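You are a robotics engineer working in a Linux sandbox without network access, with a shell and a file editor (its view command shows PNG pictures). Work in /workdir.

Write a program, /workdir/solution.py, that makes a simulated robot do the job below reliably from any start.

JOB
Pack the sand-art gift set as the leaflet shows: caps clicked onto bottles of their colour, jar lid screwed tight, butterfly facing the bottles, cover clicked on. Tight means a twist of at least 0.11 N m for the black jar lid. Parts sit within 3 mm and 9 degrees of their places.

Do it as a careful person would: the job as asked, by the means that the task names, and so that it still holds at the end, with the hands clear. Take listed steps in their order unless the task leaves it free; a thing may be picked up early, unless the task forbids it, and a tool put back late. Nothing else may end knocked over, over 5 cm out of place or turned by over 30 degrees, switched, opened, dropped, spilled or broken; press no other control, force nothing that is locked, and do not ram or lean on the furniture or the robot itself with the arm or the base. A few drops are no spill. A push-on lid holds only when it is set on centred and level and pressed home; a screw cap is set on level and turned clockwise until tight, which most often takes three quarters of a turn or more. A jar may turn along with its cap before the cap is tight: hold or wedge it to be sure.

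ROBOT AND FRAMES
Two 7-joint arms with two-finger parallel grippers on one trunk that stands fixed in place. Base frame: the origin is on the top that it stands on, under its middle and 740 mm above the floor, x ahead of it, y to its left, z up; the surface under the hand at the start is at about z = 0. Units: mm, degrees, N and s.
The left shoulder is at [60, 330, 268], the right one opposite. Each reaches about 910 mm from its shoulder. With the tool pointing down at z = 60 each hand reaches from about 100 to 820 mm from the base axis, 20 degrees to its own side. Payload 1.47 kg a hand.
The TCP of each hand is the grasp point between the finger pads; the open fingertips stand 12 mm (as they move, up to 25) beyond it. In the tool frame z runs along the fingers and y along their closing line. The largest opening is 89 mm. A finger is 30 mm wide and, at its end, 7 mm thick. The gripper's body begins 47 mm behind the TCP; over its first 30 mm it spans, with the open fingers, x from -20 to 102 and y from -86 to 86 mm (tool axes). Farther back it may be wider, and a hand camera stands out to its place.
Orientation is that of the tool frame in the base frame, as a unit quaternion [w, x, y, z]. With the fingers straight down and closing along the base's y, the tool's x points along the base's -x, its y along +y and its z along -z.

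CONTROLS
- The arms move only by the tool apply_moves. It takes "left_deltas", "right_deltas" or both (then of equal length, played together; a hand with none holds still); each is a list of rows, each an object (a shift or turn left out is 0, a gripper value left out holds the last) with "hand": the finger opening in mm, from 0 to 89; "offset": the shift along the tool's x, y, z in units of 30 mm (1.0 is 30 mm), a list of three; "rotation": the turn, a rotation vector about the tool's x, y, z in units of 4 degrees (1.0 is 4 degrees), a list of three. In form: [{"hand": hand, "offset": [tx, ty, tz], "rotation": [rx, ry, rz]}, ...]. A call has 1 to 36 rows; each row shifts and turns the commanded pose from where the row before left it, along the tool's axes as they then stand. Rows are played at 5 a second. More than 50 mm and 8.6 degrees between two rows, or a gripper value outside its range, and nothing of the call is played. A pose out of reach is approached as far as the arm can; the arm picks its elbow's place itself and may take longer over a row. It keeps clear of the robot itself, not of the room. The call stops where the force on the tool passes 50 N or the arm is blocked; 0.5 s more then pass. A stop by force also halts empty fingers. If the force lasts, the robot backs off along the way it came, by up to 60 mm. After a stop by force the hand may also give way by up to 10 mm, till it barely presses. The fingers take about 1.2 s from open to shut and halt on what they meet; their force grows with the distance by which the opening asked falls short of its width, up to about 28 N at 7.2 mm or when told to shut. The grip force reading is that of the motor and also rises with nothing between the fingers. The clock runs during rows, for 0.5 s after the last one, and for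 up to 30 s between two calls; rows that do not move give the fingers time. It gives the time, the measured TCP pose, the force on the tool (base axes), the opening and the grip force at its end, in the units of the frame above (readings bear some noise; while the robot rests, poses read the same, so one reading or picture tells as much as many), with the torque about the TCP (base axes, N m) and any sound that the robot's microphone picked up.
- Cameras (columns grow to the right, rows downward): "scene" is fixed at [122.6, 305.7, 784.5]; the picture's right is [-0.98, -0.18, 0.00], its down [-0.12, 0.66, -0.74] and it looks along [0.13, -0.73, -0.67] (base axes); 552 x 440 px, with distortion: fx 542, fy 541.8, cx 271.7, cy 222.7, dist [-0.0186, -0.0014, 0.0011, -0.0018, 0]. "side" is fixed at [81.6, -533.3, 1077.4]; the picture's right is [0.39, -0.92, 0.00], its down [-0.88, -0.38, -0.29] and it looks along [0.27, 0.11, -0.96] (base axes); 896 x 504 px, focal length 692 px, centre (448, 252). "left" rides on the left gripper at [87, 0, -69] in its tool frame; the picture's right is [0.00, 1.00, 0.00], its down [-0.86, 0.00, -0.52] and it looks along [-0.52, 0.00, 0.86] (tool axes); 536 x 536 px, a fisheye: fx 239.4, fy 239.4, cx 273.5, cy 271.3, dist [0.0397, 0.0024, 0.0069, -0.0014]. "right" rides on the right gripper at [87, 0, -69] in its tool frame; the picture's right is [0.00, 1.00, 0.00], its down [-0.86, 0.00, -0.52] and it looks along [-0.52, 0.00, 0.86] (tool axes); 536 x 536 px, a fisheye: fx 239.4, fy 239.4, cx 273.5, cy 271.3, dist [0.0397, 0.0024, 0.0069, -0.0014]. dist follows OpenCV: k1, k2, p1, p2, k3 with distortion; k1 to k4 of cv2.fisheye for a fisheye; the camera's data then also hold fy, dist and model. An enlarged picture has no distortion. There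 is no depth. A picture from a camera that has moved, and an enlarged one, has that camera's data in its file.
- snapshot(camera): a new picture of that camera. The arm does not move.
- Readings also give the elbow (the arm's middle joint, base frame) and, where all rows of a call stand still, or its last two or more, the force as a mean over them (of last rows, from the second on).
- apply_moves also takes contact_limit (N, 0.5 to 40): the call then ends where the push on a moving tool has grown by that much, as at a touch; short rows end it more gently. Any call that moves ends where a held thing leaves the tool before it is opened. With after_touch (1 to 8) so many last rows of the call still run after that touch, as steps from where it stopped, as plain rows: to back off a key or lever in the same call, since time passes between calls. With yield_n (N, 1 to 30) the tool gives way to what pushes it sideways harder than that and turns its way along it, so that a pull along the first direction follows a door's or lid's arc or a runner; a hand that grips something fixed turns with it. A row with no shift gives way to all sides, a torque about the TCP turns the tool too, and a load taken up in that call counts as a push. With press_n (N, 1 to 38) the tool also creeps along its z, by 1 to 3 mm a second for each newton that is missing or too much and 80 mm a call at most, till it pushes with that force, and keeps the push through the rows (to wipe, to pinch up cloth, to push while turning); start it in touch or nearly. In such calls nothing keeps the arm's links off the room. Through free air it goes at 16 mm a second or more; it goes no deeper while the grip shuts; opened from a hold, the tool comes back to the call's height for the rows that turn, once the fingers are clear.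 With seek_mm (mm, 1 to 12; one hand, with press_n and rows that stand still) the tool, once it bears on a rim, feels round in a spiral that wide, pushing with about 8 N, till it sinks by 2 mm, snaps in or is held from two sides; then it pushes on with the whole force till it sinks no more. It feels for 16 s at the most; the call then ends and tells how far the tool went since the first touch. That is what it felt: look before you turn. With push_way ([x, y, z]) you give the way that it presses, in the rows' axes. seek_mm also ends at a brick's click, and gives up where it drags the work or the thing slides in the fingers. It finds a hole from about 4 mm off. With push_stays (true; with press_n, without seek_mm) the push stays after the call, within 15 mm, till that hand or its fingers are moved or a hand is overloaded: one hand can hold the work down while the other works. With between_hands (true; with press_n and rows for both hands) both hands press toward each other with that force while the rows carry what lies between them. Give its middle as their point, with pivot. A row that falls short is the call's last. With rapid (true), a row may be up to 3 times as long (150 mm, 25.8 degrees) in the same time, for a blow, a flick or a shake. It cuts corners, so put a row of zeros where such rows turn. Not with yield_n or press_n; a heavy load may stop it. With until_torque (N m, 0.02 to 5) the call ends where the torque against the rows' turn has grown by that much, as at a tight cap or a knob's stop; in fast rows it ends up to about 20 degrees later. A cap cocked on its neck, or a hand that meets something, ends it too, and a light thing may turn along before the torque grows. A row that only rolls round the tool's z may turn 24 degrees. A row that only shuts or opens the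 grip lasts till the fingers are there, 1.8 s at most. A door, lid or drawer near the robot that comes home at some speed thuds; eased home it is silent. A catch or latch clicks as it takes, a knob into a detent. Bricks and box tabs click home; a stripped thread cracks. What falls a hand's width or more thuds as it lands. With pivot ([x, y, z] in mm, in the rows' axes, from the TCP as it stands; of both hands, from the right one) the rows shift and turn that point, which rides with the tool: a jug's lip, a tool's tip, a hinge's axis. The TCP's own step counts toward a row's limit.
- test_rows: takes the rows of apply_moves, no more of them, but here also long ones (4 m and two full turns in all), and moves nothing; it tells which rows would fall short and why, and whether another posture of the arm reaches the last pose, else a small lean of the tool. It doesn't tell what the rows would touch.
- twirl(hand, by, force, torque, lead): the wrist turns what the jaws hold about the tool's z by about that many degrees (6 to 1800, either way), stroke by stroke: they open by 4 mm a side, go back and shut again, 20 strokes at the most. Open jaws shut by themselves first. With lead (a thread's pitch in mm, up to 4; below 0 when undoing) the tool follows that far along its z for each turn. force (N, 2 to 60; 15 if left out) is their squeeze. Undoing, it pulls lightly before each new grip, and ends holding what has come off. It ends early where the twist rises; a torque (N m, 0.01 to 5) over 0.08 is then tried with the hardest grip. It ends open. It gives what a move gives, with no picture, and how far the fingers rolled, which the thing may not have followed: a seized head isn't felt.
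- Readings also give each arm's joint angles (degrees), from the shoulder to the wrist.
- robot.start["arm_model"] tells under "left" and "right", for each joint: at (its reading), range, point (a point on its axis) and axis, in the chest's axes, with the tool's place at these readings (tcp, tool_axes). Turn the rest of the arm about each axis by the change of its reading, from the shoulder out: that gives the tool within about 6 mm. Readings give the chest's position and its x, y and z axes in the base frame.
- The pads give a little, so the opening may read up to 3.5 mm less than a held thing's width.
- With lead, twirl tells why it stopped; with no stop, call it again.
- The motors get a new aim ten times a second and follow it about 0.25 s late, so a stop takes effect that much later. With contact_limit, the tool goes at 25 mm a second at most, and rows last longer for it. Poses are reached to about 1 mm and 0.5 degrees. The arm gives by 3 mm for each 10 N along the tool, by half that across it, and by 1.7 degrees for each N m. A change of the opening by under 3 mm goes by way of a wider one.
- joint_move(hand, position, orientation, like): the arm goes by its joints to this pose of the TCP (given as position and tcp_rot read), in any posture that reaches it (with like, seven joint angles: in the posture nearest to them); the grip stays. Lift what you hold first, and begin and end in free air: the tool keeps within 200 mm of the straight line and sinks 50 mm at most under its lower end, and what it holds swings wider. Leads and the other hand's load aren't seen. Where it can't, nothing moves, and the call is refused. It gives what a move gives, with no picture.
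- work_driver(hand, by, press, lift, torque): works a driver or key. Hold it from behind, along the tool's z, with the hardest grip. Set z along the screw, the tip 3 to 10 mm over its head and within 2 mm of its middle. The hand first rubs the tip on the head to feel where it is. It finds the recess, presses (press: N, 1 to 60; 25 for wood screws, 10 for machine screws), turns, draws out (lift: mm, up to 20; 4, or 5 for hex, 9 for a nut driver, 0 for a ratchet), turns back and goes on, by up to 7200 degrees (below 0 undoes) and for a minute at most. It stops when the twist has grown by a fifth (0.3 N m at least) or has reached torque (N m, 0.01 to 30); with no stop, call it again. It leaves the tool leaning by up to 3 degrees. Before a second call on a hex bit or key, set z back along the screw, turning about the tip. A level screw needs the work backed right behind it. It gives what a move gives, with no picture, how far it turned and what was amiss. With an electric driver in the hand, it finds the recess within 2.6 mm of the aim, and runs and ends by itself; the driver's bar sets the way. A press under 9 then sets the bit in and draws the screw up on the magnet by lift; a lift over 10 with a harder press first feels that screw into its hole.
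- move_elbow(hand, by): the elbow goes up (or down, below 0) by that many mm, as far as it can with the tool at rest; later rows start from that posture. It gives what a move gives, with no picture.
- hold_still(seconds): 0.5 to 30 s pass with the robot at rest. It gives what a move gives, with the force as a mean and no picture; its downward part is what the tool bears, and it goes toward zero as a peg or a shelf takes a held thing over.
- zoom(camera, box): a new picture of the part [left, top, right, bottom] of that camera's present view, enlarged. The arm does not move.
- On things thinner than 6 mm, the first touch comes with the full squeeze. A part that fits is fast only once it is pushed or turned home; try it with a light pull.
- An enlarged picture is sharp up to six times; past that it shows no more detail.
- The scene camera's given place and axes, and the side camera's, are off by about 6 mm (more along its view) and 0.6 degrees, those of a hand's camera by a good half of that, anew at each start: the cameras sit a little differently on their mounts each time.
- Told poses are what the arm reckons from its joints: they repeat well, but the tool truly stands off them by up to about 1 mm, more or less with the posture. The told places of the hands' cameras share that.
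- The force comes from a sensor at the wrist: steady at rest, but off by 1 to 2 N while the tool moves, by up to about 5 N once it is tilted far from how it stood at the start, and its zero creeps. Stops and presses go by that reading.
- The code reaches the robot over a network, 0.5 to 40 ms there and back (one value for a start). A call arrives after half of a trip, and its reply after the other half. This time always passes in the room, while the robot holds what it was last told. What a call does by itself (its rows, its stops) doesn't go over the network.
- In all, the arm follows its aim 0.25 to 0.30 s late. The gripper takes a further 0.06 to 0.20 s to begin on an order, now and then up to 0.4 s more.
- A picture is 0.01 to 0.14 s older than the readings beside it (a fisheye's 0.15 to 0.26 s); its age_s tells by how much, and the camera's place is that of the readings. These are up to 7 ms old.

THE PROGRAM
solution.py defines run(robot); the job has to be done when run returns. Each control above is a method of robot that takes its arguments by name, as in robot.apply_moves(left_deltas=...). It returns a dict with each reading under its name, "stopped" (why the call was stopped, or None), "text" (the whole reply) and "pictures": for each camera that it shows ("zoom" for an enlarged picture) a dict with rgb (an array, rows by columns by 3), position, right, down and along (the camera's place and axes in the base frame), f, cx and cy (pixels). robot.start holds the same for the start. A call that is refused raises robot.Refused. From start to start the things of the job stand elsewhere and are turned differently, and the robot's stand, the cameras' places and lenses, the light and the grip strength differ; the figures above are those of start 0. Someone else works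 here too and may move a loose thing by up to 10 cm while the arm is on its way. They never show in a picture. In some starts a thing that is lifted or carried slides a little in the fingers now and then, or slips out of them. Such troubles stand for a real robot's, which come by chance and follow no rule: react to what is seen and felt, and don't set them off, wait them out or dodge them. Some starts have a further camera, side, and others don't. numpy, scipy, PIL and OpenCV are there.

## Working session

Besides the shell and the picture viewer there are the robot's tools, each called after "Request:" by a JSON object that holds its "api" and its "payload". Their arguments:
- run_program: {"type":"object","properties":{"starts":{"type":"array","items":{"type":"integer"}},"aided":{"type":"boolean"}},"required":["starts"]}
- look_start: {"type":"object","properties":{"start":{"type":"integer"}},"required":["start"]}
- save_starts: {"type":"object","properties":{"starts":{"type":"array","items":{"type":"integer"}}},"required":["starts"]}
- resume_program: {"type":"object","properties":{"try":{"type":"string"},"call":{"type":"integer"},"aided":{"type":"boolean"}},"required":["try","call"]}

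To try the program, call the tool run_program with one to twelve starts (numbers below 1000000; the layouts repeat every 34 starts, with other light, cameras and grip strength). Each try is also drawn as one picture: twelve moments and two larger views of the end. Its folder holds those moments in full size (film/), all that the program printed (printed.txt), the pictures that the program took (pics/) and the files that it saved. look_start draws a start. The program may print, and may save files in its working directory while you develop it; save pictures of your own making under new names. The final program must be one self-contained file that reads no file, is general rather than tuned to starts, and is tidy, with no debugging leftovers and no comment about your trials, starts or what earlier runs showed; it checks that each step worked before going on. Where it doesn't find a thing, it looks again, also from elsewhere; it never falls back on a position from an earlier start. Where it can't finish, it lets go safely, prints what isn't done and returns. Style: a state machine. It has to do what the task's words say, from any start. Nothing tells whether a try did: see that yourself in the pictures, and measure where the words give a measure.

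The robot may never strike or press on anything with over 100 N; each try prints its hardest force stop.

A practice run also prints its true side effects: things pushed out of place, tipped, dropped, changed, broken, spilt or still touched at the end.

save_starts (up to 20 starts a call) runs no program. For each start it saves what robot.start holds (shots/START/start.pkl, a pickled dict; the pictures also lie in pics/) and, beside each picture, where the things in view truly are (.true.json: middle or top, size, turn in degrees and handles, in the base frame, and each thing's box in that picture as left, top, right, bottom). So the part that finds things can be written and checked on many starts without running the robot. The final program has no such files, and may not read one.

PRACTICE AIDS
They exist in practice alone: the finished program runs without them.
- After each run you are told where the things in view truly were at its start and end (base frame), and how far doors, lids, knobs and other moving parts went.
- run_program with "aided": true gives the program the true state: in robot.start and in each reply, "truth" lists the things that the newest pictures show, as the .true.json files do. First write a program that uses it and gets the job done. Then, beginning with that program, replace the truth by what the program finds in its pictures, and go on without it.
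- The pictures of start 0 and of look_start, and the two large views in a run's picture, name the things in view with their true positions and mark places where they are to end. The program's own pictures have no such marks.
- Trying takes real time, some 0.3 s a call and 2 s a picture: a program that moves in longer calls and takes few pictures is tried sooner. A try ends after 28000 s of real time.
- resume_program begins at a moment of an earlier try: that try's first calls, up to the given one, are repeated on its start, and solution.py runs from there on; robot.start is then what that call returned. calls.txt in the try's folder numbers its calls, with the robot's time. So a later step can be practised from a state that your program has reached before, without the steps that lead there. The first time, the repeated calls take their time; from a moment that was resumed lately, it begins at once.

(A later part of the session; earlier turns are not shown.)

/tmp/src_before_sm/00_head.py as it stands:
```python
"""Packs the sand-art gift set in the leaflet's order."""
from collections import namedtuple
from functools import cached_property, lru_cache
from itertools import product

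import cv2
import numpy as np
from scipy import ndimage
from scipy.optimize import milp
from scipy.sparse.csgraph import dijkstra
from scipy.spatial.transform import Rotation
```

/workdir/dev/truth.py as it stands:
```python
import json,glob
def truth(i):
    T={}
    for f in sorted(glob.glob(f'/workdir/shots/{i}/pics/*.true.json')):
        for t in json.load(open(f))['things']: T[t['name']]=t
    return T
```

```bash
cd /workdir/dev; export OMP_NUM_THREADS=1 OPENBLAS_NUM_THREADS=1; (timeout 560 python3 p3.py 4 28 30 11 32 19 > /tmp/a.txt 2>&1 & timeout 560 python3 p3.py 10 17 3 29 12 6 > /tmp/b.txt 2>&1; wait); cat /tmp/a.txt /tmp/b.txt | cut -c1-200
```

```text
4 yellow bottle [-259. -255.   14.] 90 stage 90 [  47. -203.] c76 h6 w28 p100 t10/10 r45/18 o10 16.2  
4 yellow bottle [  60. -180.   26.] 90 direct c136 h29 w28 p50 t40/50 r20/28 o10 2.1  
4 green bottle [-244.  -91.   14.] 90 stage 90 [-258.   60.] c92 h12 w28 p120 t30/30 r11/13 o10 11.8  
4 green bottle [-285.   60.   14.] 90 direct c167 h28 w28 p40 t50/40 r61/21 o10 2.6  
   NO ROUTE carry green bottle [ 91. -20.  35. 174. -35.  58. 150.] [ -1.  11.  -2. 125.  35.  72.  38.]
4 red cap [ 116. -311.   17.] 35 stage 0 [  45. -180.] c255 h133 w6 p50 t33/50 r43/25 o10 6.1  
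4 time 59
28 yellow bottle [-253. -126.   14.] 90 stage 90 [  17. -188.] c96 h9 w28 p110 t20/20 r47/22 o10 16.1  
28 yellow bottle [  30. -165.   26.] 90 direct c129 h28 w28 p40 t50/40 r22/23 o10 0.6  
28 yellow cap [-229.  154.   11.] 90 stage 90 [  39. -191.] c55 h7 w22 p90 t0/0 r22/14 o10 2.0  
28 yellow cap [  45. -180.   23.] 90 stage 25 [  50. -183.] c92 h17 w22 p40 t50/15 r27/10 o10 1.2  
28 blue cap [-248.  -52.    9.] 127 stage 90 [-268.   90.] c137 h44 w22 p90 t46/0 r23/44 o10 15.6  
28 blue cap [-255.   90.   11.] 90 stage 25 [-250.   93.] c98 h17 w22 p40 t50/15 r30/13 o10 1.3  
28 time 54
30 lid [-214. -244.   17.] 35 stage 30 [-118. -177.] c66 h9 w40 p60 t27/30 r21/7 o10 3.0  
30 time 26
11 pink bottle [ 148. -316.   13.] 90 stage 90 [-173.  -77.] c170 h89 w44 p90 t15/15 r32/9 o8 15.4  
11 pink bottle [-150.  -90.   26.] 90 direct c144 h28 w28 p40 t50/40 r39/20 o10 2.6  
11 blue cap [-231. -328.   10.] 90 stage 90 [  39. -206.] c512 h142 w14 p95 t18/5 r352/9 o8 11.0 [-12. -17. -14. 166. 135. -28.  90.] 
   route approach blue cap: t1.1 len200 hops3 berth45 q6min-28
   route carry blue cap: t0.5 len186 hops3 berth37 q6min-28
11 blue cap [  45. -195.   23.] 90 stage 25 [  48. -190.] c93 h17 w22 p40 t50/15 r27/10 o10 1.2  
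11 lid [-215. -198.   14.] 27 stage 0 [-135. -180.] c103 h28 w40 p40 t16/40 r33/6 o10 1.9  
11 time 55
32 yellow bottle [ 128. -311.   14.] 90 stage 90 [  60. -206.] c120 h47 w56 p85 t22/15 r17/23 o8 15.9  
32 yellow bottle [  60. -180.   26.] 90 direct c146 h23 w28 p60 t30/60 r28/38 o10 2.5  
32 green cap [-247.   10.    9.] 127 stage 90 [-111. -191.] c80 h11 w22 p100 t30/10 r20/25 o10 3.7  
32 green cap [-105. -180.   23.] 90 stage 25 [ -55. -192.] c87 h8 w22 p80 t10/55 r10/29 o10 1.1  
32 time 45
   route carry green bottle: t0.1 len115 hops2 berth23 q6min41
19 funnel [-244.  246.   14.] 67 direct c208 h33 w40 p40 t36/40 r94/13 o10 2.7 [ 47.  11.  46. 120. -32.  82.  98.] 
19 time 26
10 red bottle [ 141. -301.   14.] 90 stage 90 [-133. -188.] c138 h47 w53 p90 t8/0 r43/35 o5 3.1  
10 red bottle [-120. -165.   26.] 90 direct c131 h28 w28 p40 t50/40 r31/16 o10 1.5  
10 funnel [-232.   39.   14.] 68 direct c167 h10 w40 p60 t28/60 r55/46 o10 16.4  
10 time 39
17 red bottle [-253. -284.   14.] 90 stage 90 [ -43. -203.] c148 h51 w28 p110 t25/20 r43/19 o10 4.7  
17 red bottle [ -30. -180.   26.] 90 direct c124 h28 w28 p40 t50/40 r24/16 o10 0.6  
17 blue cap [ -63. -312.   25.] 0 direct c183 h24 w22 p20 t20/20 r126/9 o10 0.9 [ -81.  -21.   60.  161.   -2.   22. -110.] 
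17 funnel [-232.  286.   14.] 68 stage 0 [-135. -165.] c110 h5 w40 p70 t2/70 r20/53 o10 4.0  
17 time 25
3 red bottle [-262.  -13.   14.] 90 stage 0 [ -75. -195.] c160 h42 w28 p40 t52/40 r60/9 o10 4.4  
3 lid [-219.  -88.   14.] 25 stage 0 [ -90. -195.] c98 h28 w40 p40 t17/40 r31/8 o10 2.1  
3 time 25
29 lid [-243.  -82.    6.] 0 stage 0 [-135. -165.] c105 h27 w40 p30 t30/30 r43/6 o10 2.3  
29 time 22
12 pink bottle [-261. -310.   13.] 89 stage 90 [-116. -195.] c176 h46 w53 p90 t15/0 r104/11 o10 1.5 [ -37.  -28.  -45.  171.  -59.   25. -122.] 
12 pink bottle [ -90. -195.   26.] 90 direct c132 h28 w28 p40 t50/40 r29/14 o10 1.4  
12 green cap [-240. -111.   11.] 90 stage 90 [-178. -225.] c88 h40 w25 p90 t30/0 r16/17 o10 3.0  
12 green cap [-165. -225.   23.] 90 stage 25 [-162. -185.] c92 h17 w22 p40 t50/15 r27/10 o10 1.2  
12 time 23
6 red bottle [-241. -220.   14.] 90 stage 90 [-103. -203.] c67 h1 w28 p110 t20/20 r30/16 o10 13.2  
6 red bottle [ -90. -180.   26.] 90 direct c129 h28 w28 p40 t50/40 r29/16 o10 0.6  
6 pink bottle [-248. -272.   14.] 90 stage 90 [ -13. -203.] c129 h45 w28 p110 t25/20 r41/21 o10 3.7  
6 pink bottle [   0. -180.   26.] 90 direct c130 h28 w28 p40 t50/40 r25/20 o10 0.6  
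6 time 39
```

```bash
cd /workdir && wc -l src/* && ls dev | head -100 && ls runs | tail -20
```

```text
    12 src/00_head.py
   130 src/10_geometry.py
   169 src/20_body.py
   257 src/30_motion.py
    68 src/40_views.py
   241 src/45_shapes.py
    50 src/48_fitting.py
    86 src/50_room.py
   193 src/52_finding.py
   124 src/60_planner.py
   201 src/65_world.py
   174 src/70_scout.py
   340 src/80_job.py
  2045 total
__pycache__
base.py
brief.sh
build.py
c1.py
c2.py
c3.py
c4.py
c5.py
carve.py
carve2.py
ck.py
common.py
d1.py
d2.py
d3.py
e1.py
e10.py
e11.py
e12.py
e13.py
e14.py
e15.py
e15b.py
e2.py
e3.py
e4.py
e5.py
e6.py
e7.py
e8.py
e9.py
fake.py
hl.py
ih0.pkl
ih1.pkl
il.py
inhands.pkl
inspects.pkl
kin0.py
lib.py
log.py
m1.py
m10.py
m11.py
m12.py
m13.py
m14.py
m15.py
m16.py
m17.py
m18.py
m2.py
m3.py
m4.py
m5.py
m6.py
m7.py
m8.py
m9.py
montage.py
near.pkl
p1.py
p2.py
p3.py
p4.py
pics.py
probe.py
q1.py
q2.py
q3.py
q4.py
q5.py
q6.py
q7.py
q8.py
q9.py
r1.py
r2.py
r3.py
r4.py
r5.py
r6.py
s1.py
show.py
sol.py
t1.py
t10.py
t11.py
t12.py
t13.py
t14.py
t15.py
t16.py
t17.py
t18.py
t19.py
t2.py
t20.py
t21.py
037_start220
037_start221
037_start222
037_start232
037_start234
037_start237
038_start232
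038_start239
038_start242
038_start257
038_start258
038_start259
038_start260
038_start261
038_start262
038_start263
038_start267
038_start269
039_start242
040_start242
```

```bash
cd /workdir && cat src/00_head.py src/10_geometry.py src/20_body.py
```

```text
"""Packs the sand-art gift set in the leaflet's order."""
from collections import namedtuple
from enum import Enum
from functools import cached_property, lru_cache
from itertools import product

import cv2
import numpy as np
from scipy import ndimage
from scipy.optimize import milp
from scipy.sparse.csgraph import dijkstra
from scipy.spatial.transform import Rotation
# ---------------------------------------------------------------- geometry

X, Y, UP = np.eye(3)
DOWN = np.diag([-1.0, 1.0, -1.0])


def unit(v):
    v = np.asarray(v, float)
    return v / np.maximum(np.linalg.norm(v, axis=-1, keepdims=True), 1e-12)


def spin(axis, degrees):
    """Rotation matrices about coordinate axis 0, 1 or 2, for one angle or an array of them."""
    a = np.radians(np.asarray(degrees, float))
    i, j = (axis + 1) % 3, (axis + 2) % 3
    m = np.zeros(a.shape + (3, 3))
    m[..., axis, axis] = 1
    m[..., i, i] = m[..., j, j] = np.cos(a)
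    m[..., j, i] = np.sin(a)
    m[..., i, j] = -np.sin(a)
    return m


def turn(vector):
    """The rotation matrix of a rotation vector in degrees."""
    return Rotation.from_rotvec(vector, degrees=True).as_matrix()


def turn_of(matrix):
    return Rotation.from_matrix(matrix).as_rotvec(degrees=True)


def angle_between(a, b):
    return np.degrees(np.arccos(np.clip(np.sum(unit(a) * unit(b), -1), -1, 1)))


def shortest_turn(a, b):
    """The smallest rotation that takes direction a to direction b."""
    return turn(unit(np.cross(a, b)) * angle_between(a, b))


def frame_along(axis):
    """A rotation whose third column is the axis."""
    side = unit(np.cross(axis, X if abs(axis[0]) < 0.8 else Y))
    return np.column_stack([side, np.cross(axis, side), axis])


def heading(degrees):
    return spin(2, degrees)[..., 0]


def tool_axes(yaw, pitch=0.0):
    """Fingers down, turned by yaw; a positive pitch raises the camera's side."""
    return spin(2, yaw) @ DOWN @ spin(1, pitch)


class Pose:
    """A place and an orientation."""

    def __init__(self, p, R=np.eye(3)):
        self.p, self.R = np.array(p, float), np.array(R, float)

    def __matmul__(self, other):
        return Pose(self.at(other.p), self.R @ other.R)

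    def __add__(self, shift):
        return Pose(self.p + shift, self.R)

    def at(self, points):
        return self.p + np.asarray(points, float) @ self.R.T

    def local(self, points):
        return (np.asarray(points, float) - self.p) @ self.R

    def inverse(self):
        return Pose(-self.p @ self.R, self.R.T)

    @property
    def axis(self):
        return self.R[:, 2]

    @property
    def tilt(self):
        return float(angle_between(self.axis, UP))


class Solid:
    """An obstacle: a box, or a cylinder about its z axis."""

    def __init__(self, pose, low, high, is_round=False):
        low, high = np.array(low, float), np.array(high, float)
        self.pose = Pose(pose.at((low + high) / 2), pose.R)
        self.half, self.is_round = (high - low) / 2, is_round
        self.extent = np.abs(pose.R) @ self.half

    @classmethod
    def cylinder(cls, pose, radius, z0, z1):
        return cls(pose, (-radius, -radius, z0), (radius, radius, z1), True)

    def distance(self, points):
        q = np.abs(self.pose.local(points))
        if self.is_round:
            d = np.stack([np.hypot(q[..., 0], q[..., 1]), q[..., 2]], -1) - self.half[1:]
        else:
            d = q - self.half
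        return np.sqrt(np.sum(np.maximum(d, 0) ** 2, -1)) + np.minimum(d.max(-1), 0)

    def hides(self, eye, points):
        """For which points the line of sight from the eye passes through the solid."""
        start = self.pose.local(eye)
        way = self.pose.local(points) - start + 1e-9
        ends = np.stack([(-self.half - start) / way, (self.half - start) / way])
        enter, leave = ends.min(0).max(-1), ends.max(0).min(-1)
        if self.is_round:
            a, b = np.sum(way[..., :2] ** 2, -1), way[..., :2] @ start[:2]
            root = np.sqrt(np.maximum(b * b - a * (start[:2] @ start[:2] - self.half[0] ** 2), 0))
            enter, leave = np.maximum(enter, (-b - root) / a), np.minimum(leave, (-b + root) / a)
        return (enter < leave) & (leave > 0) & (enter < 0.995)


def clearance(centres, radii, solids, enough=45.0):
    """The least gap between each set of balls (the last but one axis) and the solids, up to enough."""
    gap = np.full(centres.shape[:-2], enough)
    sets, radii = centres.reshape((-1,) + centres.shape[-2:]), np.broadcast_to(radii, centres.shape[-2])
    low, high = sets.min(0) - radii[:, None] - enough, sets.max(0) + radii[:, None] + enough
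    places, extents = np.reshape([(solid.pose.p, solid.extent) for solid in solids], (-1, 2, 1, 3)).swapaxes(0, 1)
    for solid, near in zip(solids, np.all((low < places + extents) & (high > places - extents), -1)):
        if near.any():
            gap = np.minimum(gap, (solid.distance(centres[..., near, :]) - radii[near]).min(-1))
    return gap
# ---------------------------------------------------------------- the robot's body

SHOULDERS = {"left": np.array([60.0, 330.0, 268.0]), "right": np.array([60.0, -330.0, 268.0])}
JOINT_SIGNS = {"left": np.array([-1, 1, -1, 1, -1, 1, -1]), "right": np.ones(7)}
JOINT_LOW = np.array([-175, -116, -175, -3, -175, -95, -175])
JOINT_HIGH = np.array([175, 118, 175, 181, 175, 178, 175])
LINK_OFFSETS = np.array([(0, 0, 0), (0, 0, 0), (0, 0, 293), (52.5, 0, 0), (-77.5, 0, 342.5),
                         (0, 0, 0), (-76, 0, 97), (0, 0, 150)], float)
LINK_CAPSULES = [  # link, the path of its middle line, radius
    (1, [(0, 0, 0), (0, 82, 0), (0, 82, 105), (0, 0, 105)], 53),
    (1, [(0, 0, 140), (0, 0, 220)], 46),
    (2, [(0, 0, -55), (0, 0, -18), (52, 8, 0), (52, -40, 0)], 47),
    (3, [(0, -80, 0), (-77, -78, 85), (-77, 0, 85)], 46),
    (3, [(-77, 0, 120), (-77, 0, 180)], 41),
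    (4, [(0, -12, -140), (0, -56, -80), (0, -56, -35)], 36),
    (5, [(0, -54, 0), (0, 16, 0)], 40),
    (5, [(-38, 0, 0), (-76, 0, 0), (-76, 0, 85)], 43),
]
COLUMN_BALLS = np.array([  # from the table up to a shoulder
    (21, 0, 27, 58), (12, 0, 68, 66), (3, 0, 143, 63), (0, 0, 189, 58), (0, 0, 261, 58), (-60, 0, 25, 48)], float)
TRUNK = [Solid(Pose((0, 0, 0)), (-120, -50, 0), (80, 50, 190)), Solid(Pose((0, 0, 0)), (-160, -35, 0), (0, 35, 950))]
FULLY_OPEN = 89.0
CAMERA_MOUNT = Pose((86.7, 0, -69.3), spin(1, -31.1) @ spin(2, 90))


def link_balls():
    balls = []
    for link, path, radius in LINK_CAPSULES:
        path = np.array(path, float)
        balls.append((link, *path[0], radius))
        for a, b in zip(path, path[1:]):
            steps = int(np.ceil(np.linalg.norm(b - a) / 42))
            balls += [(link, *(a + (b - a) * (k + 1) / steps), radius) for k in range(steps)]
    balls = np.array(balls)
    return balls[:, 0].astype(int), balls[:, 1:4], balls[:, 4]


BALL_LINKS, BALL_CENTRES, BALL_RADII = link_balls()


def fingertip(width):
    """How far the fingertips stand beyond the TCP at this opening."""
    return np.sqrt(55 ** 2 - (width / 2 - 9) ** 2) - 30


def knuckle_at(width):
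    return np.array([0, np.interp(width, [0, 25, 50, 89], [43, 54, 65, 78]),
                     np.interp(width, [0, 25, 50, 89], [-42, -48, -54, -68])])


def hand_balls(width):
    """Balls (x, y, z, radius) that cover the gripper closely, in the tool frame."""
    tip, half, knuckle = fingertip(width), width / 2, knuckle_at(width)
    pin = np.array([0, half + 9, tip - 47])
    finger = [(x, half + 3.5, tip - z, 3.5) for x in (-12, -4, 4, 12) for z in (3.3, 11, 20, 34)]
    finger += [(x, half + y, tip - 0.3, 0.3) for x in (-14.7, 14.7) for y in (0.3, 6.7)]
    finger += [(x, half + 7, tip - z, 6) for x in (-3, 3) for z in (16, 30)]
    finger += [(*(pin + x * X), 10) for x in (-5, 5)] + [(*(pin + knuckle) / 2, 10), (*knuckle, 11)]
    side = finger + [(x, y, -55, 10) for x in (-11, 21) for y in (14, 42)]
    side += [(4, 22, -88, 31), (0, 12, -125, 38), (-46, 7, -91, 12), (-46, 7, -110, 12)]
    middle = [(0, 0, -160, 39), (0, -42, -165, 12), (91, 0, -82, 21), (68, 0, -101, 9), (50, 0, -112, 9)]
    side = np.array(side, float)
    return np.vstack([side, side * [1, -1, 1, 1], middle])


def guard_balls(width):
    """The coarser balls that the robot keeps clear of its own body."""
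    tip, half = fingertip(width), width / 2
    side = np.array([(0, half - 3, tip - 16, 26), (0, half + 11, tip - 40, 21), (*knuckle_at(width), 13), (7, 19, -86, 46)])
    return np.vstack([side, side * [1, -1, 1, 1], (93, 0, -85, 22), (-42, 0, -100, 16), (0, 0, -150, 42)])


def hand_solids(tool, width):
    """Boxes that cover what the hand's camera sees of the hand."""
    tip, half = fingertip(width), width / 2
    boxes = [((-20, -95, -140), (36, 95, -44))]
    for side in (-1, 1):
        for x, y0, y1, z0, z1 in ((17, half - 1, half + 9, tip - 44, tip + 2),
                                  (11, half, half + 16, tip - 44, tip - 8),
                                  (17, max(half - 20, 0), half + 45, -50, tip - 38)):
            boxes.append(((-x, min(side * y0, side * y1), z0), (x, max(side * y0, side * y1), z1)))
    return [Solid(tool, *box) for box in boxes]


def link_frames(side, q):
    """Origins and axes of the seven links and the tool, for rows of joint angles."""
    q = np.atleast_2d(q) * JOINT_SIGNS[side]
    p, R = np.tile(SHOULDERS[side], (len(q), 1)), np.tile(np.eye(3), (len(q), 1, 1))
    origins, axes = [], []
    for i, offset in enumerate(LINK_OFFSETS):
        p = p + R @ offset
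        R = R @ (spin(2, 180) if i == 7 else spin(2 - i % 2, q[:, i]))
        origins.append(p)
        axes.append(R)
    return np.stack(origins, 1), np.stack(axes, 1)


def tool_pose(side, q):
    origins, axes = link_frames(side, q)
    return Pose(origins[0, 7], axes[0, 7])


def body_balls(side, q, carried):
    """Centres of the arm's balls, and of the balls that ride with the tool."""
    origins, axes = link_frames(side, q)
    centres = BALL_CENTRES * [1, JOINT_SIGNS[side][0], 1]
    arm = origins[:, BALL_LINKS] + np.einsum("nbij,bj->nbi", axes[:, BALL_LINKS], centres)
    hand = origins[:, 7, None] + carried[:, :3] @ axes[:, 7].transpose(0, 2, 1)
    return arm, hand


def postures(side, pose, step=4.0):
    """The joint angles that put the tool at the pose, sampled over the last joint."""
    q7 = np.arange(-170.0, 171.0, step)
    R6 = pose.R @ spin(2, 180 - q7)
    wrist = pose.at(-LINK_OFFSETS[7]) - R6 @ LINK_OFFSETS[6] - SHOULDERS[side]
    upper, fore = LINK_OFFSETS[2] + LINK_OFFSETS[3], LINK_OFFSETS[4]
    cosine = (np.sum(wrist ** 2, 1) - upper @ upper - fore @ fore) / (
        2 * np.linalg.norm(upper) * np.linalg.norm(fore))
    u = unit(wrist)
    ux, uz = np.sum(u * R6[..., 0], 1), np.sum(u * R6[..., 2], 1)
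    found = []
    with np.errstate(invalid="ignore", divide="ignore"):
        q4 = np.degrees(np.arccos(cosine) + np.arctan2(upper[0], upper[2]) - np.arctan2(fore[0], fore[2]))
        v = unit(spin(1, -q4) @ upper + fore)
        for flip in (1, -1):
            q6 = -np.degrees(np.arctan2(ux, uz) + flip * np.arccos(v[:, 2] / np.hypot(ux, uz)))
            R5 = R6 @ spin(1, -q6)
            z = R5[..., 2]
            x = (u - v[:, 2:] * z) / v[:, :1]
            R4 = np.stack([x, np.cross(z, x), z], -1)
            q5 = np.degrees(np.arctan2(np.sum(R4[..., 1] * R5[..., 0], 1), np.sum(x * R5[..., 0], 1)))
            R3 = R4 @ spin(1, -q4)
            for s in (1, -1):
                q1, q2, q3 = np.degrees([np.arctan2(s * R3[:, 1, 2], s * R3[:, 0, 2]),
                                         s * np.arccos(R3[:, 2, 2]),
                                         np.arctan2(s * R3[:, 2, 1], -s * R3[:, 2, 0])])
                found.append(np.column_stack([q1, q2, q3, q4, q5, (q6 + 180) % 360 - 180, q7]))
    q = np.vstack(found) * JOINT_SIGNS[side]
    return q[np.all((q > JOINT_LOW + 4) & (q < JOINT_HIGH - 1), 1)]


def follow(side, q, pose, steps=3):
    """Where rows of joint angles end up when the tool goes to a nearby pose with the least motion."""
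    q = np.array(q, float, ndmin=2)
    for k in range(steps + 2):
        origins, axes = link_frames(side, q)
        spins = np.stack([axes[:, i, :, 2 - i % 2] for i in range(7)], 1) * JOINT_SIGNS[side][:, None]
        jacobian = np.concatenate([np.cross(spins, origins[:, 7:] - origins[:, :7]) / 300, spins], 2)
        error = np.hstack([(pose.p - origins[:, 7]) / 300,
                           np.radians(turn_of(pose.R @ axes[:, 7].transpose(0, 2, 1)))])
        gram = jacobian.transpose(0, 2, 1) @ jacobian + 1e-4 * np.eye(6)
        change = (jacobian @ np.linalg.solve(gram, error[..., None]))[..., 0]
        q += np.degrees(change) / max(steps - k, 1)
    return q


def self_gap(side, arm, hand, radii):
    """The least gap between parts of one arm that can meet."""
    def between(a, ra, b, rb):
        square = np.sum(a * a, 2)[:, :, None] + np.sum(b * b, 2)[:, None] - 2 * a @ b.transpose(0, 2, 1)
        return (np.sqrt(np.maximum(square, 0)) - ra[:, None] - rb).min((1, 2))

    near, fore, far = BALL_LINKS <= 1, (BALL_LINKS == 3) | (BALL_LINKS == 4), BALL_LINKS >= 4
    column = COLUMN_BALLS[None, :, :3] + SHOULDERS[side] * [1, 1, 0]
    outer, outer_radii = np.concatenate([arm[:, far], hand], 1), np.append(BALL_RADII[far], radii)
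    return np.min([between(outer, outer_radii, column, COLUMN_BALLS[:, 3]),
                   between(outer, outer_radii, arm[:, near], BALL_RADII[near]),
                   between(hand, radii, arm[:, fore], BALL_RADII[fore])], 0)
```

```bash
cd /workdir && cat src/30_motion.py
```

```text
# ---------------------------------------------------------------- planning and moving


class Trouble(Exception):
    """A step did not work."""


class NoWay(Trouble):
    """The arm cannot get to where it was sent."""


class Space:
    """The room that one arm has, with a given opening and load."""

    def __init__(self, arm, solids, width, load=()):
        self.arm, self.side, self.solids = arm, arm.side, solids
        self.carried, self.guard = (np.vstack([balls(width), np.reshape(load, (-1, 4))])
                                    for balls in (hand_balls, guard_balls))

    def hand_gap(self, poses):
        p, R = np.array([o.p for o in poses]), np.array([o.R for o in poses])
        centres = p[:, None] + self.carried[:, :3] @ R.transpose(0, 2, 1)
        return clearance(centres, self.carried[:, 3], self.solids)

    def link_gap(self, q):
        """What the links have to spare, for rows of joint angles."""
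        arm, hand = body_balls(self.side, q, self.guard)
        return np.minimum(clearance(arm, BALL_RADII + LINK_MARGINS, self.solids),
                          self_gap(self.side, arm, hand, self.guard[:, 3]) - self.arm.self_margin)

    def gaps(self, q):
        hand = body_balls(self.side, q, self.carried)[1]
        return self.link_gap(q), clearance(hand, self.carried[:, 3], self.solids)

    def best_posture(self, pose, near, onward=()):
        """A posture for the pose from which straight moves also reach the onward poses, and its cost."""
        q = postures(self.side, pose)
        costs = 0.25 * joint_distance(q, near) + np.linalg.norm((q - q.clip(EASY_LOW, EASY_HIGH)) * STRAIN, axis=1)
        costs += sum(3 * np.maximum(40 - joint_distance(q, other), 0) for other in self.arm.shunned)
        best = (None, np.inf)
        for batch in np.split(np.argsort(costs)[:48], (6, 20)):
            if not len(batch) or costs[batch[0]] >= best[1]:
                break
            end, spare = q[batch], self.link_gap(q[batch])
            for goal in onward:
                if np.any(spare > 0):
                    end = follow(self.side, end, goal)
                    inside = np.all((end > JOINT_LOW + 2) & (end < JOINT_HIGH - 1), 1)
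                    inside &= np.linalg.norm(link_frames(self.side, end)[0][:, 7] - goal.p, axis=1) < 1
                    spare = np.where(inside, np.minimum(spare, self.link_gap(end)), -1)
            total = np.where(spare > 0, costs[batch] + 2 * np.maximum(20 - spare, 0), np.inf)
            best = min(best, (q[batch[np.argmin(total)]], total.min()), key=lambda pair: pair[1])
        return best

    def route(self, start, goal, hub):
        """Postures that lead from start to goal along free straight lines in joint space.

        Detours rise and draw toward the hub. Away from both ends, the hand keeps a wide berth if it can.
        """
        ends = np.array([start, goal])
        tight = np.minimum(np.array(self.gaps(ends)) - 1, [[0], [TRAVEL_MARGIN]])

        def tolls(q):
            apart = np.maximum(np.abs(q[:, None] - ends).max(2) - 5, 0)
            links, hand = self.gaps(q)
            free = ((links > np.minimum((tight[0] + 0.3 * apart).min(1), 0))
                    & (hand > np.minimum((tight[1] + 0.3 * apart).min(1), TRAVEL_MARGIN)))
            wanted = np.minimum((tight[1] + 0.8 * apart).min(1), BERTH)
            return np.where(free, np.maximum(wanted - hand, 0), np.inf)

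        def line_toll(a, b):
            q = np.linspace(a, b, int(np.abs(b - a).max() / 1.5) + 2)
            return tolls(q).sum() if np.isfinite(tolls(q[::5])).all() else np.inf

        if line_toll(start, goal) < 10:
            return [goal]
        for stops, scatter in ((3, 0), (8, 15), (16, 30)):
            seeds = np.linspace(start, goal, stops)
            seeds = np.vstack([ends, seeds + self.arm.dice.normal(0, scatter, seeds.shape) / JOINT_WEIGHTS])
            nodes = detours(self.side, seeds[2:] if scatter == 0 else seeds, hub)
            path = cheapest_path(np.vstack([ends, nodes[tolls(nodes) < 12]]), line_toll)
            if path:
                return path
        raise NoWay("no free way for the arm")


LINK_MARGINS = np.array([10, 10, 26, 26, 14, 12])[BALL_LINKS]  # wide at the elbow, which the robot places itself
TRAVEL_MARGIN, BERTH, SELF_MARGINS = 16.0, 42.0, (5.0, 1.0, -2.0)
JOINT_WEIGHTS = np.array([1, 1, 1, 1, 0.7, 0.7, 0.35])
GIVE = np.array([0.15, 0.15, 0.3])  # mm for each newton on the tool
EASY_LOW, EASY_HIGH = np.array([(-70, -60, -25, 0, -25, 35, -150), (70, 60, 25, 168, 25, 120, 150)])
STRAIN = np.array([1, 1, 1, 3, 1, 3, 1])  # what a degree outside the easy range costs


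def joint_distance(a, b):
    return np.linalg.norm((a - b) * JOINT_WEIGHTS, axis=-1)


def detours(side, q, hub):
    """Postures with the tool higher, or nearer to the hub, than in these, and the wrist well bent."""
    pulls, lifts = np.array(list(product((0, 0.2, 0.5, 1), (0, 40, 90, 160))) * len(q)).T[..., None]
    least_bend, q = min(q[:2, 5].min() - 3, 20), np.repeat(q, len(lifts) // len(q), 0)
    origins, axes = link_frames(side, q)
    q = follow(side, q, Pose(origins[:, 7] + pulls * (hub - origins[:, 7]) + lifts * UP, axes[:, 7]), 6)
    return q[np.all((q > JOINT_LOW + 4) & (q < JOINT_HIGH - 2), 1) & (q[:, 5] > least_bend)]


def cheapest_path(nodes, line_toll):
    """The nodes that lead from the first to the second. Only promising lines are asked for their toll."""
    def shortest(lengths):
        onward, path = dijkstra(lengths, indices=1, return_predecessors=True)[1], [0]
        while onward[path[-1]] >= 0:
            path.append(onward[path[-1]])
        return list(zip(path, path[1:]))

    lengths = joint_distance(nodes[:, None], nodes) + 15
    known = np.zeros(lengths.shape, bool)
    for _ in range(250):
        untried = [line for line in shortest(np.where(known, lengths, 1.2 * lengths)) if not known[line]]
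        for i, j in untried:
            lengths[i, j] = lengths[j, i] = lengths[i, j] + line_toll(nodes[i], nodes[j])
            known[i, j] = known[j, i] = True
        if not untried:
            break
    return [nodes[j] for _, j in shortest(np.where(known, lengths, np.inf))]


class Arm:
    """One arm: its latest readings, its moves, and the postures in which a step has just gone wrong."""

    def __init__(self, robot, side):
        self.robot, self.side = robot, side
        self.mount_error, self.sounds = np.zeros(6), ""
        self.shunned, self.self_margin, self.dice = [], SELF_MARGINS[0], np.random.default_rng(0)
        self.read(robot.start)
        self.aim = self.perch = self.pose  # the perch is where the last way through free air ended
        self.goal, self.free_force = self.q, self.force
        self.first_view = self.view_in(robot.start, side)

    def read(self, reply):
        def value(name):
            return np.array(reply[f"{self.side}_{name}"], float)

        self.pose = Pose(value("position"), Rotation.from_quat(np.roll(value("tcp_rot"), -1)).as_matrix())
        self.force, self.torque, self.q = value("contact_force"), value("torque"), value("joint angles")
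        self.width, self.squeeze = float(value("gripper_width")), float(value("grip_force"))
        self.stopped, self.text = reply.get("stopped"), reply["text"]
        self.sounds += str(reply.get("heard") or "")

    def solids(self):
        """Cylinders that cover the arm as it stands."""
        centres = body_balls(self.side, self.q, np.zeros((1, 4)))[0][0]
        return ([Solid.cylinder(Pose(p), r, -r, r) for p, r in zip(centres[::2], BALL_RADII[::2] + 12)]
                + [Solid.cylinder(self.pose, 112, -170, 30),
                   Solid.cylinder(Pose(SHOULDERS[self.side]), 64, -SHOULDERS[self.side][2], 0)])

    def rows_to(self, goal, step):
        """Rows that take the commanded pose straight to the goal."""
        shift, twist = goal.p - self.aim.p, turn_of(self.aim.R.T @ goal.R)
        n = int(max(1, np.ceil(np.linalg.norm(shift) / step), np.ceil(np.linalg.norm(twist) / 8)))
        return [{"offset": (shift @ self.aim.R @ turn(twist * k / n) / n / 30).tolist(),
                 "rotation": (twist / n / 4).tolist()} for k in range(n)]

    def play(self, rows, **options):
        self.read(self.robot.apply_moves(**{self.side + "_deltas": rows}, **options))

    def line(self, goal, step=25.0, **options):
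        """Moves the tool straight to the goal. Tells whether it got there without a stop."""
        rows = self.rows_to(goal, step)
        for k in range(0, len(rows), 36):
            self.play(rows[k:k + 36], **options)
            if self.stopped or "out of reach" in self.text:
                self.aim = self.pose
                return False
        self.aim = goal
        return True

    def place(self, goal):
        """Moves the tool to the goal, and makes up for what it falls short."""
        if not self.line(goal, contact_limit=10):
            raise Trouble("the hand was stopped in free air")
        miss = goal.p - self.pose.p
        if np.linalg.norm(miss) > 0.25:
            self.line(goal + miss)
            self.aim = goal

    def lower(self, goal, force, step=3.0):
        """Lowers the tool toward the goal till it meets this force. Tells how far short it stopped."""
        self.line(goal, step, contact_limit=force)
        return self.pose.p[2] - goal.p[2]

    def press(self, push, rows=({},) * 5, **options):
        """Keeps up this push, in base axes, while the rows are played."""
        self.play(list(rows), press_n=float(np.linalg.norm(push)), push_way=(unit(push) @ self.pose.R).tolist(), **options)

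    def ease(self):
        """Takes the push off after a press."""
        self.play([{"offset": ((self.force - self.free_force) @ self.pose.R * GIVE / 30).tolist()}])
        self.aim = self.pose

    def tare(self):
        """Takes the force at rest as zero, and listens anew."""
        self.rest()
        self.free_force, self.sounds = self.force, ""

    def heard_click(self):
        return "snap" in self.sounds or "click" in self.sounds

    def grip(self, width):
        self.play([{"hand": float(np.clip(width, 0, FULLY_OPEN))}])

    def rest(self, seconds=0.5):
        self.read(self.robot.hold_still(seconds=seconds))

    def view_in(self, reply, name):
        return View(reply["pictures"][name], self.pose.p, self.width, self.mount_error)

    def snapshot(self):
        return self.view_in(self.robot.snapshot(camera=self.side), self.side)

    def zoom(self, target, radius):
        """An enlarged view of a ball round the target."""
        lens, local = self.first_view, camera_on(self.pose, self.mount_error).local(target)
        half = np.clip(lens.focal[0] * radius / np.linalg.norm(local), 45, 150)
        middle = np.clip(lens.project(lens.pose.at(local)), half + 1, len(lens.rgb) - half - 1)
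        box = np.round(np.append(middle - half, middle + half)).astype(int).tolist()
        return self.view_in(self.robot.zoom(camera=self.side, box=box), "zoom")

    def travel(self, goal, space, hub):
        """Takes the arm to a posture through free air."""
        self.goal = goal
        for _ in range(4):
            if all(self.hop_to(q) for q in space.route(self.q, goal, hub)):
                return
        raise NoWay("the arm does not get there")

    def hop_to(self, goal):
        """Goes straight in joint space, in shorter hops where long ones are refused. Tells whether it got there."""
        start, length = self.q, np.max(np.abs(goal - self.q) * JOINT_WEIGHTS)
        if length < 55 and self.joint_move(goal):
            if self.stopped:
                self.joint_move(start)
                raise Trouble("the arm was stopped on its way")
            return joint_distance(self.q, goal) < 40
        stops = np.linspace(start, goal, max(int(length / 45), 1) + 2)[1:]
        return length >= 6 and all(self.hop_to(q) for q in stops)

    def joint_move(self, q):
        """Tells whether the robot took the order."""
        pose = tool_pose(self.side, q)
        try:
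            self.read(self.robot.joint_move(hand=self.side, position=pose.p.tolist(), like=q.tolist(),
                                            orientation=np.roll(Rotation.from_matrix(pose.R).as_quat(), 1).tolist()))
        except self.robot.Refused:
            return False
        self.aim = self.perch = self.pose if self.stopped else pose
        return True
```

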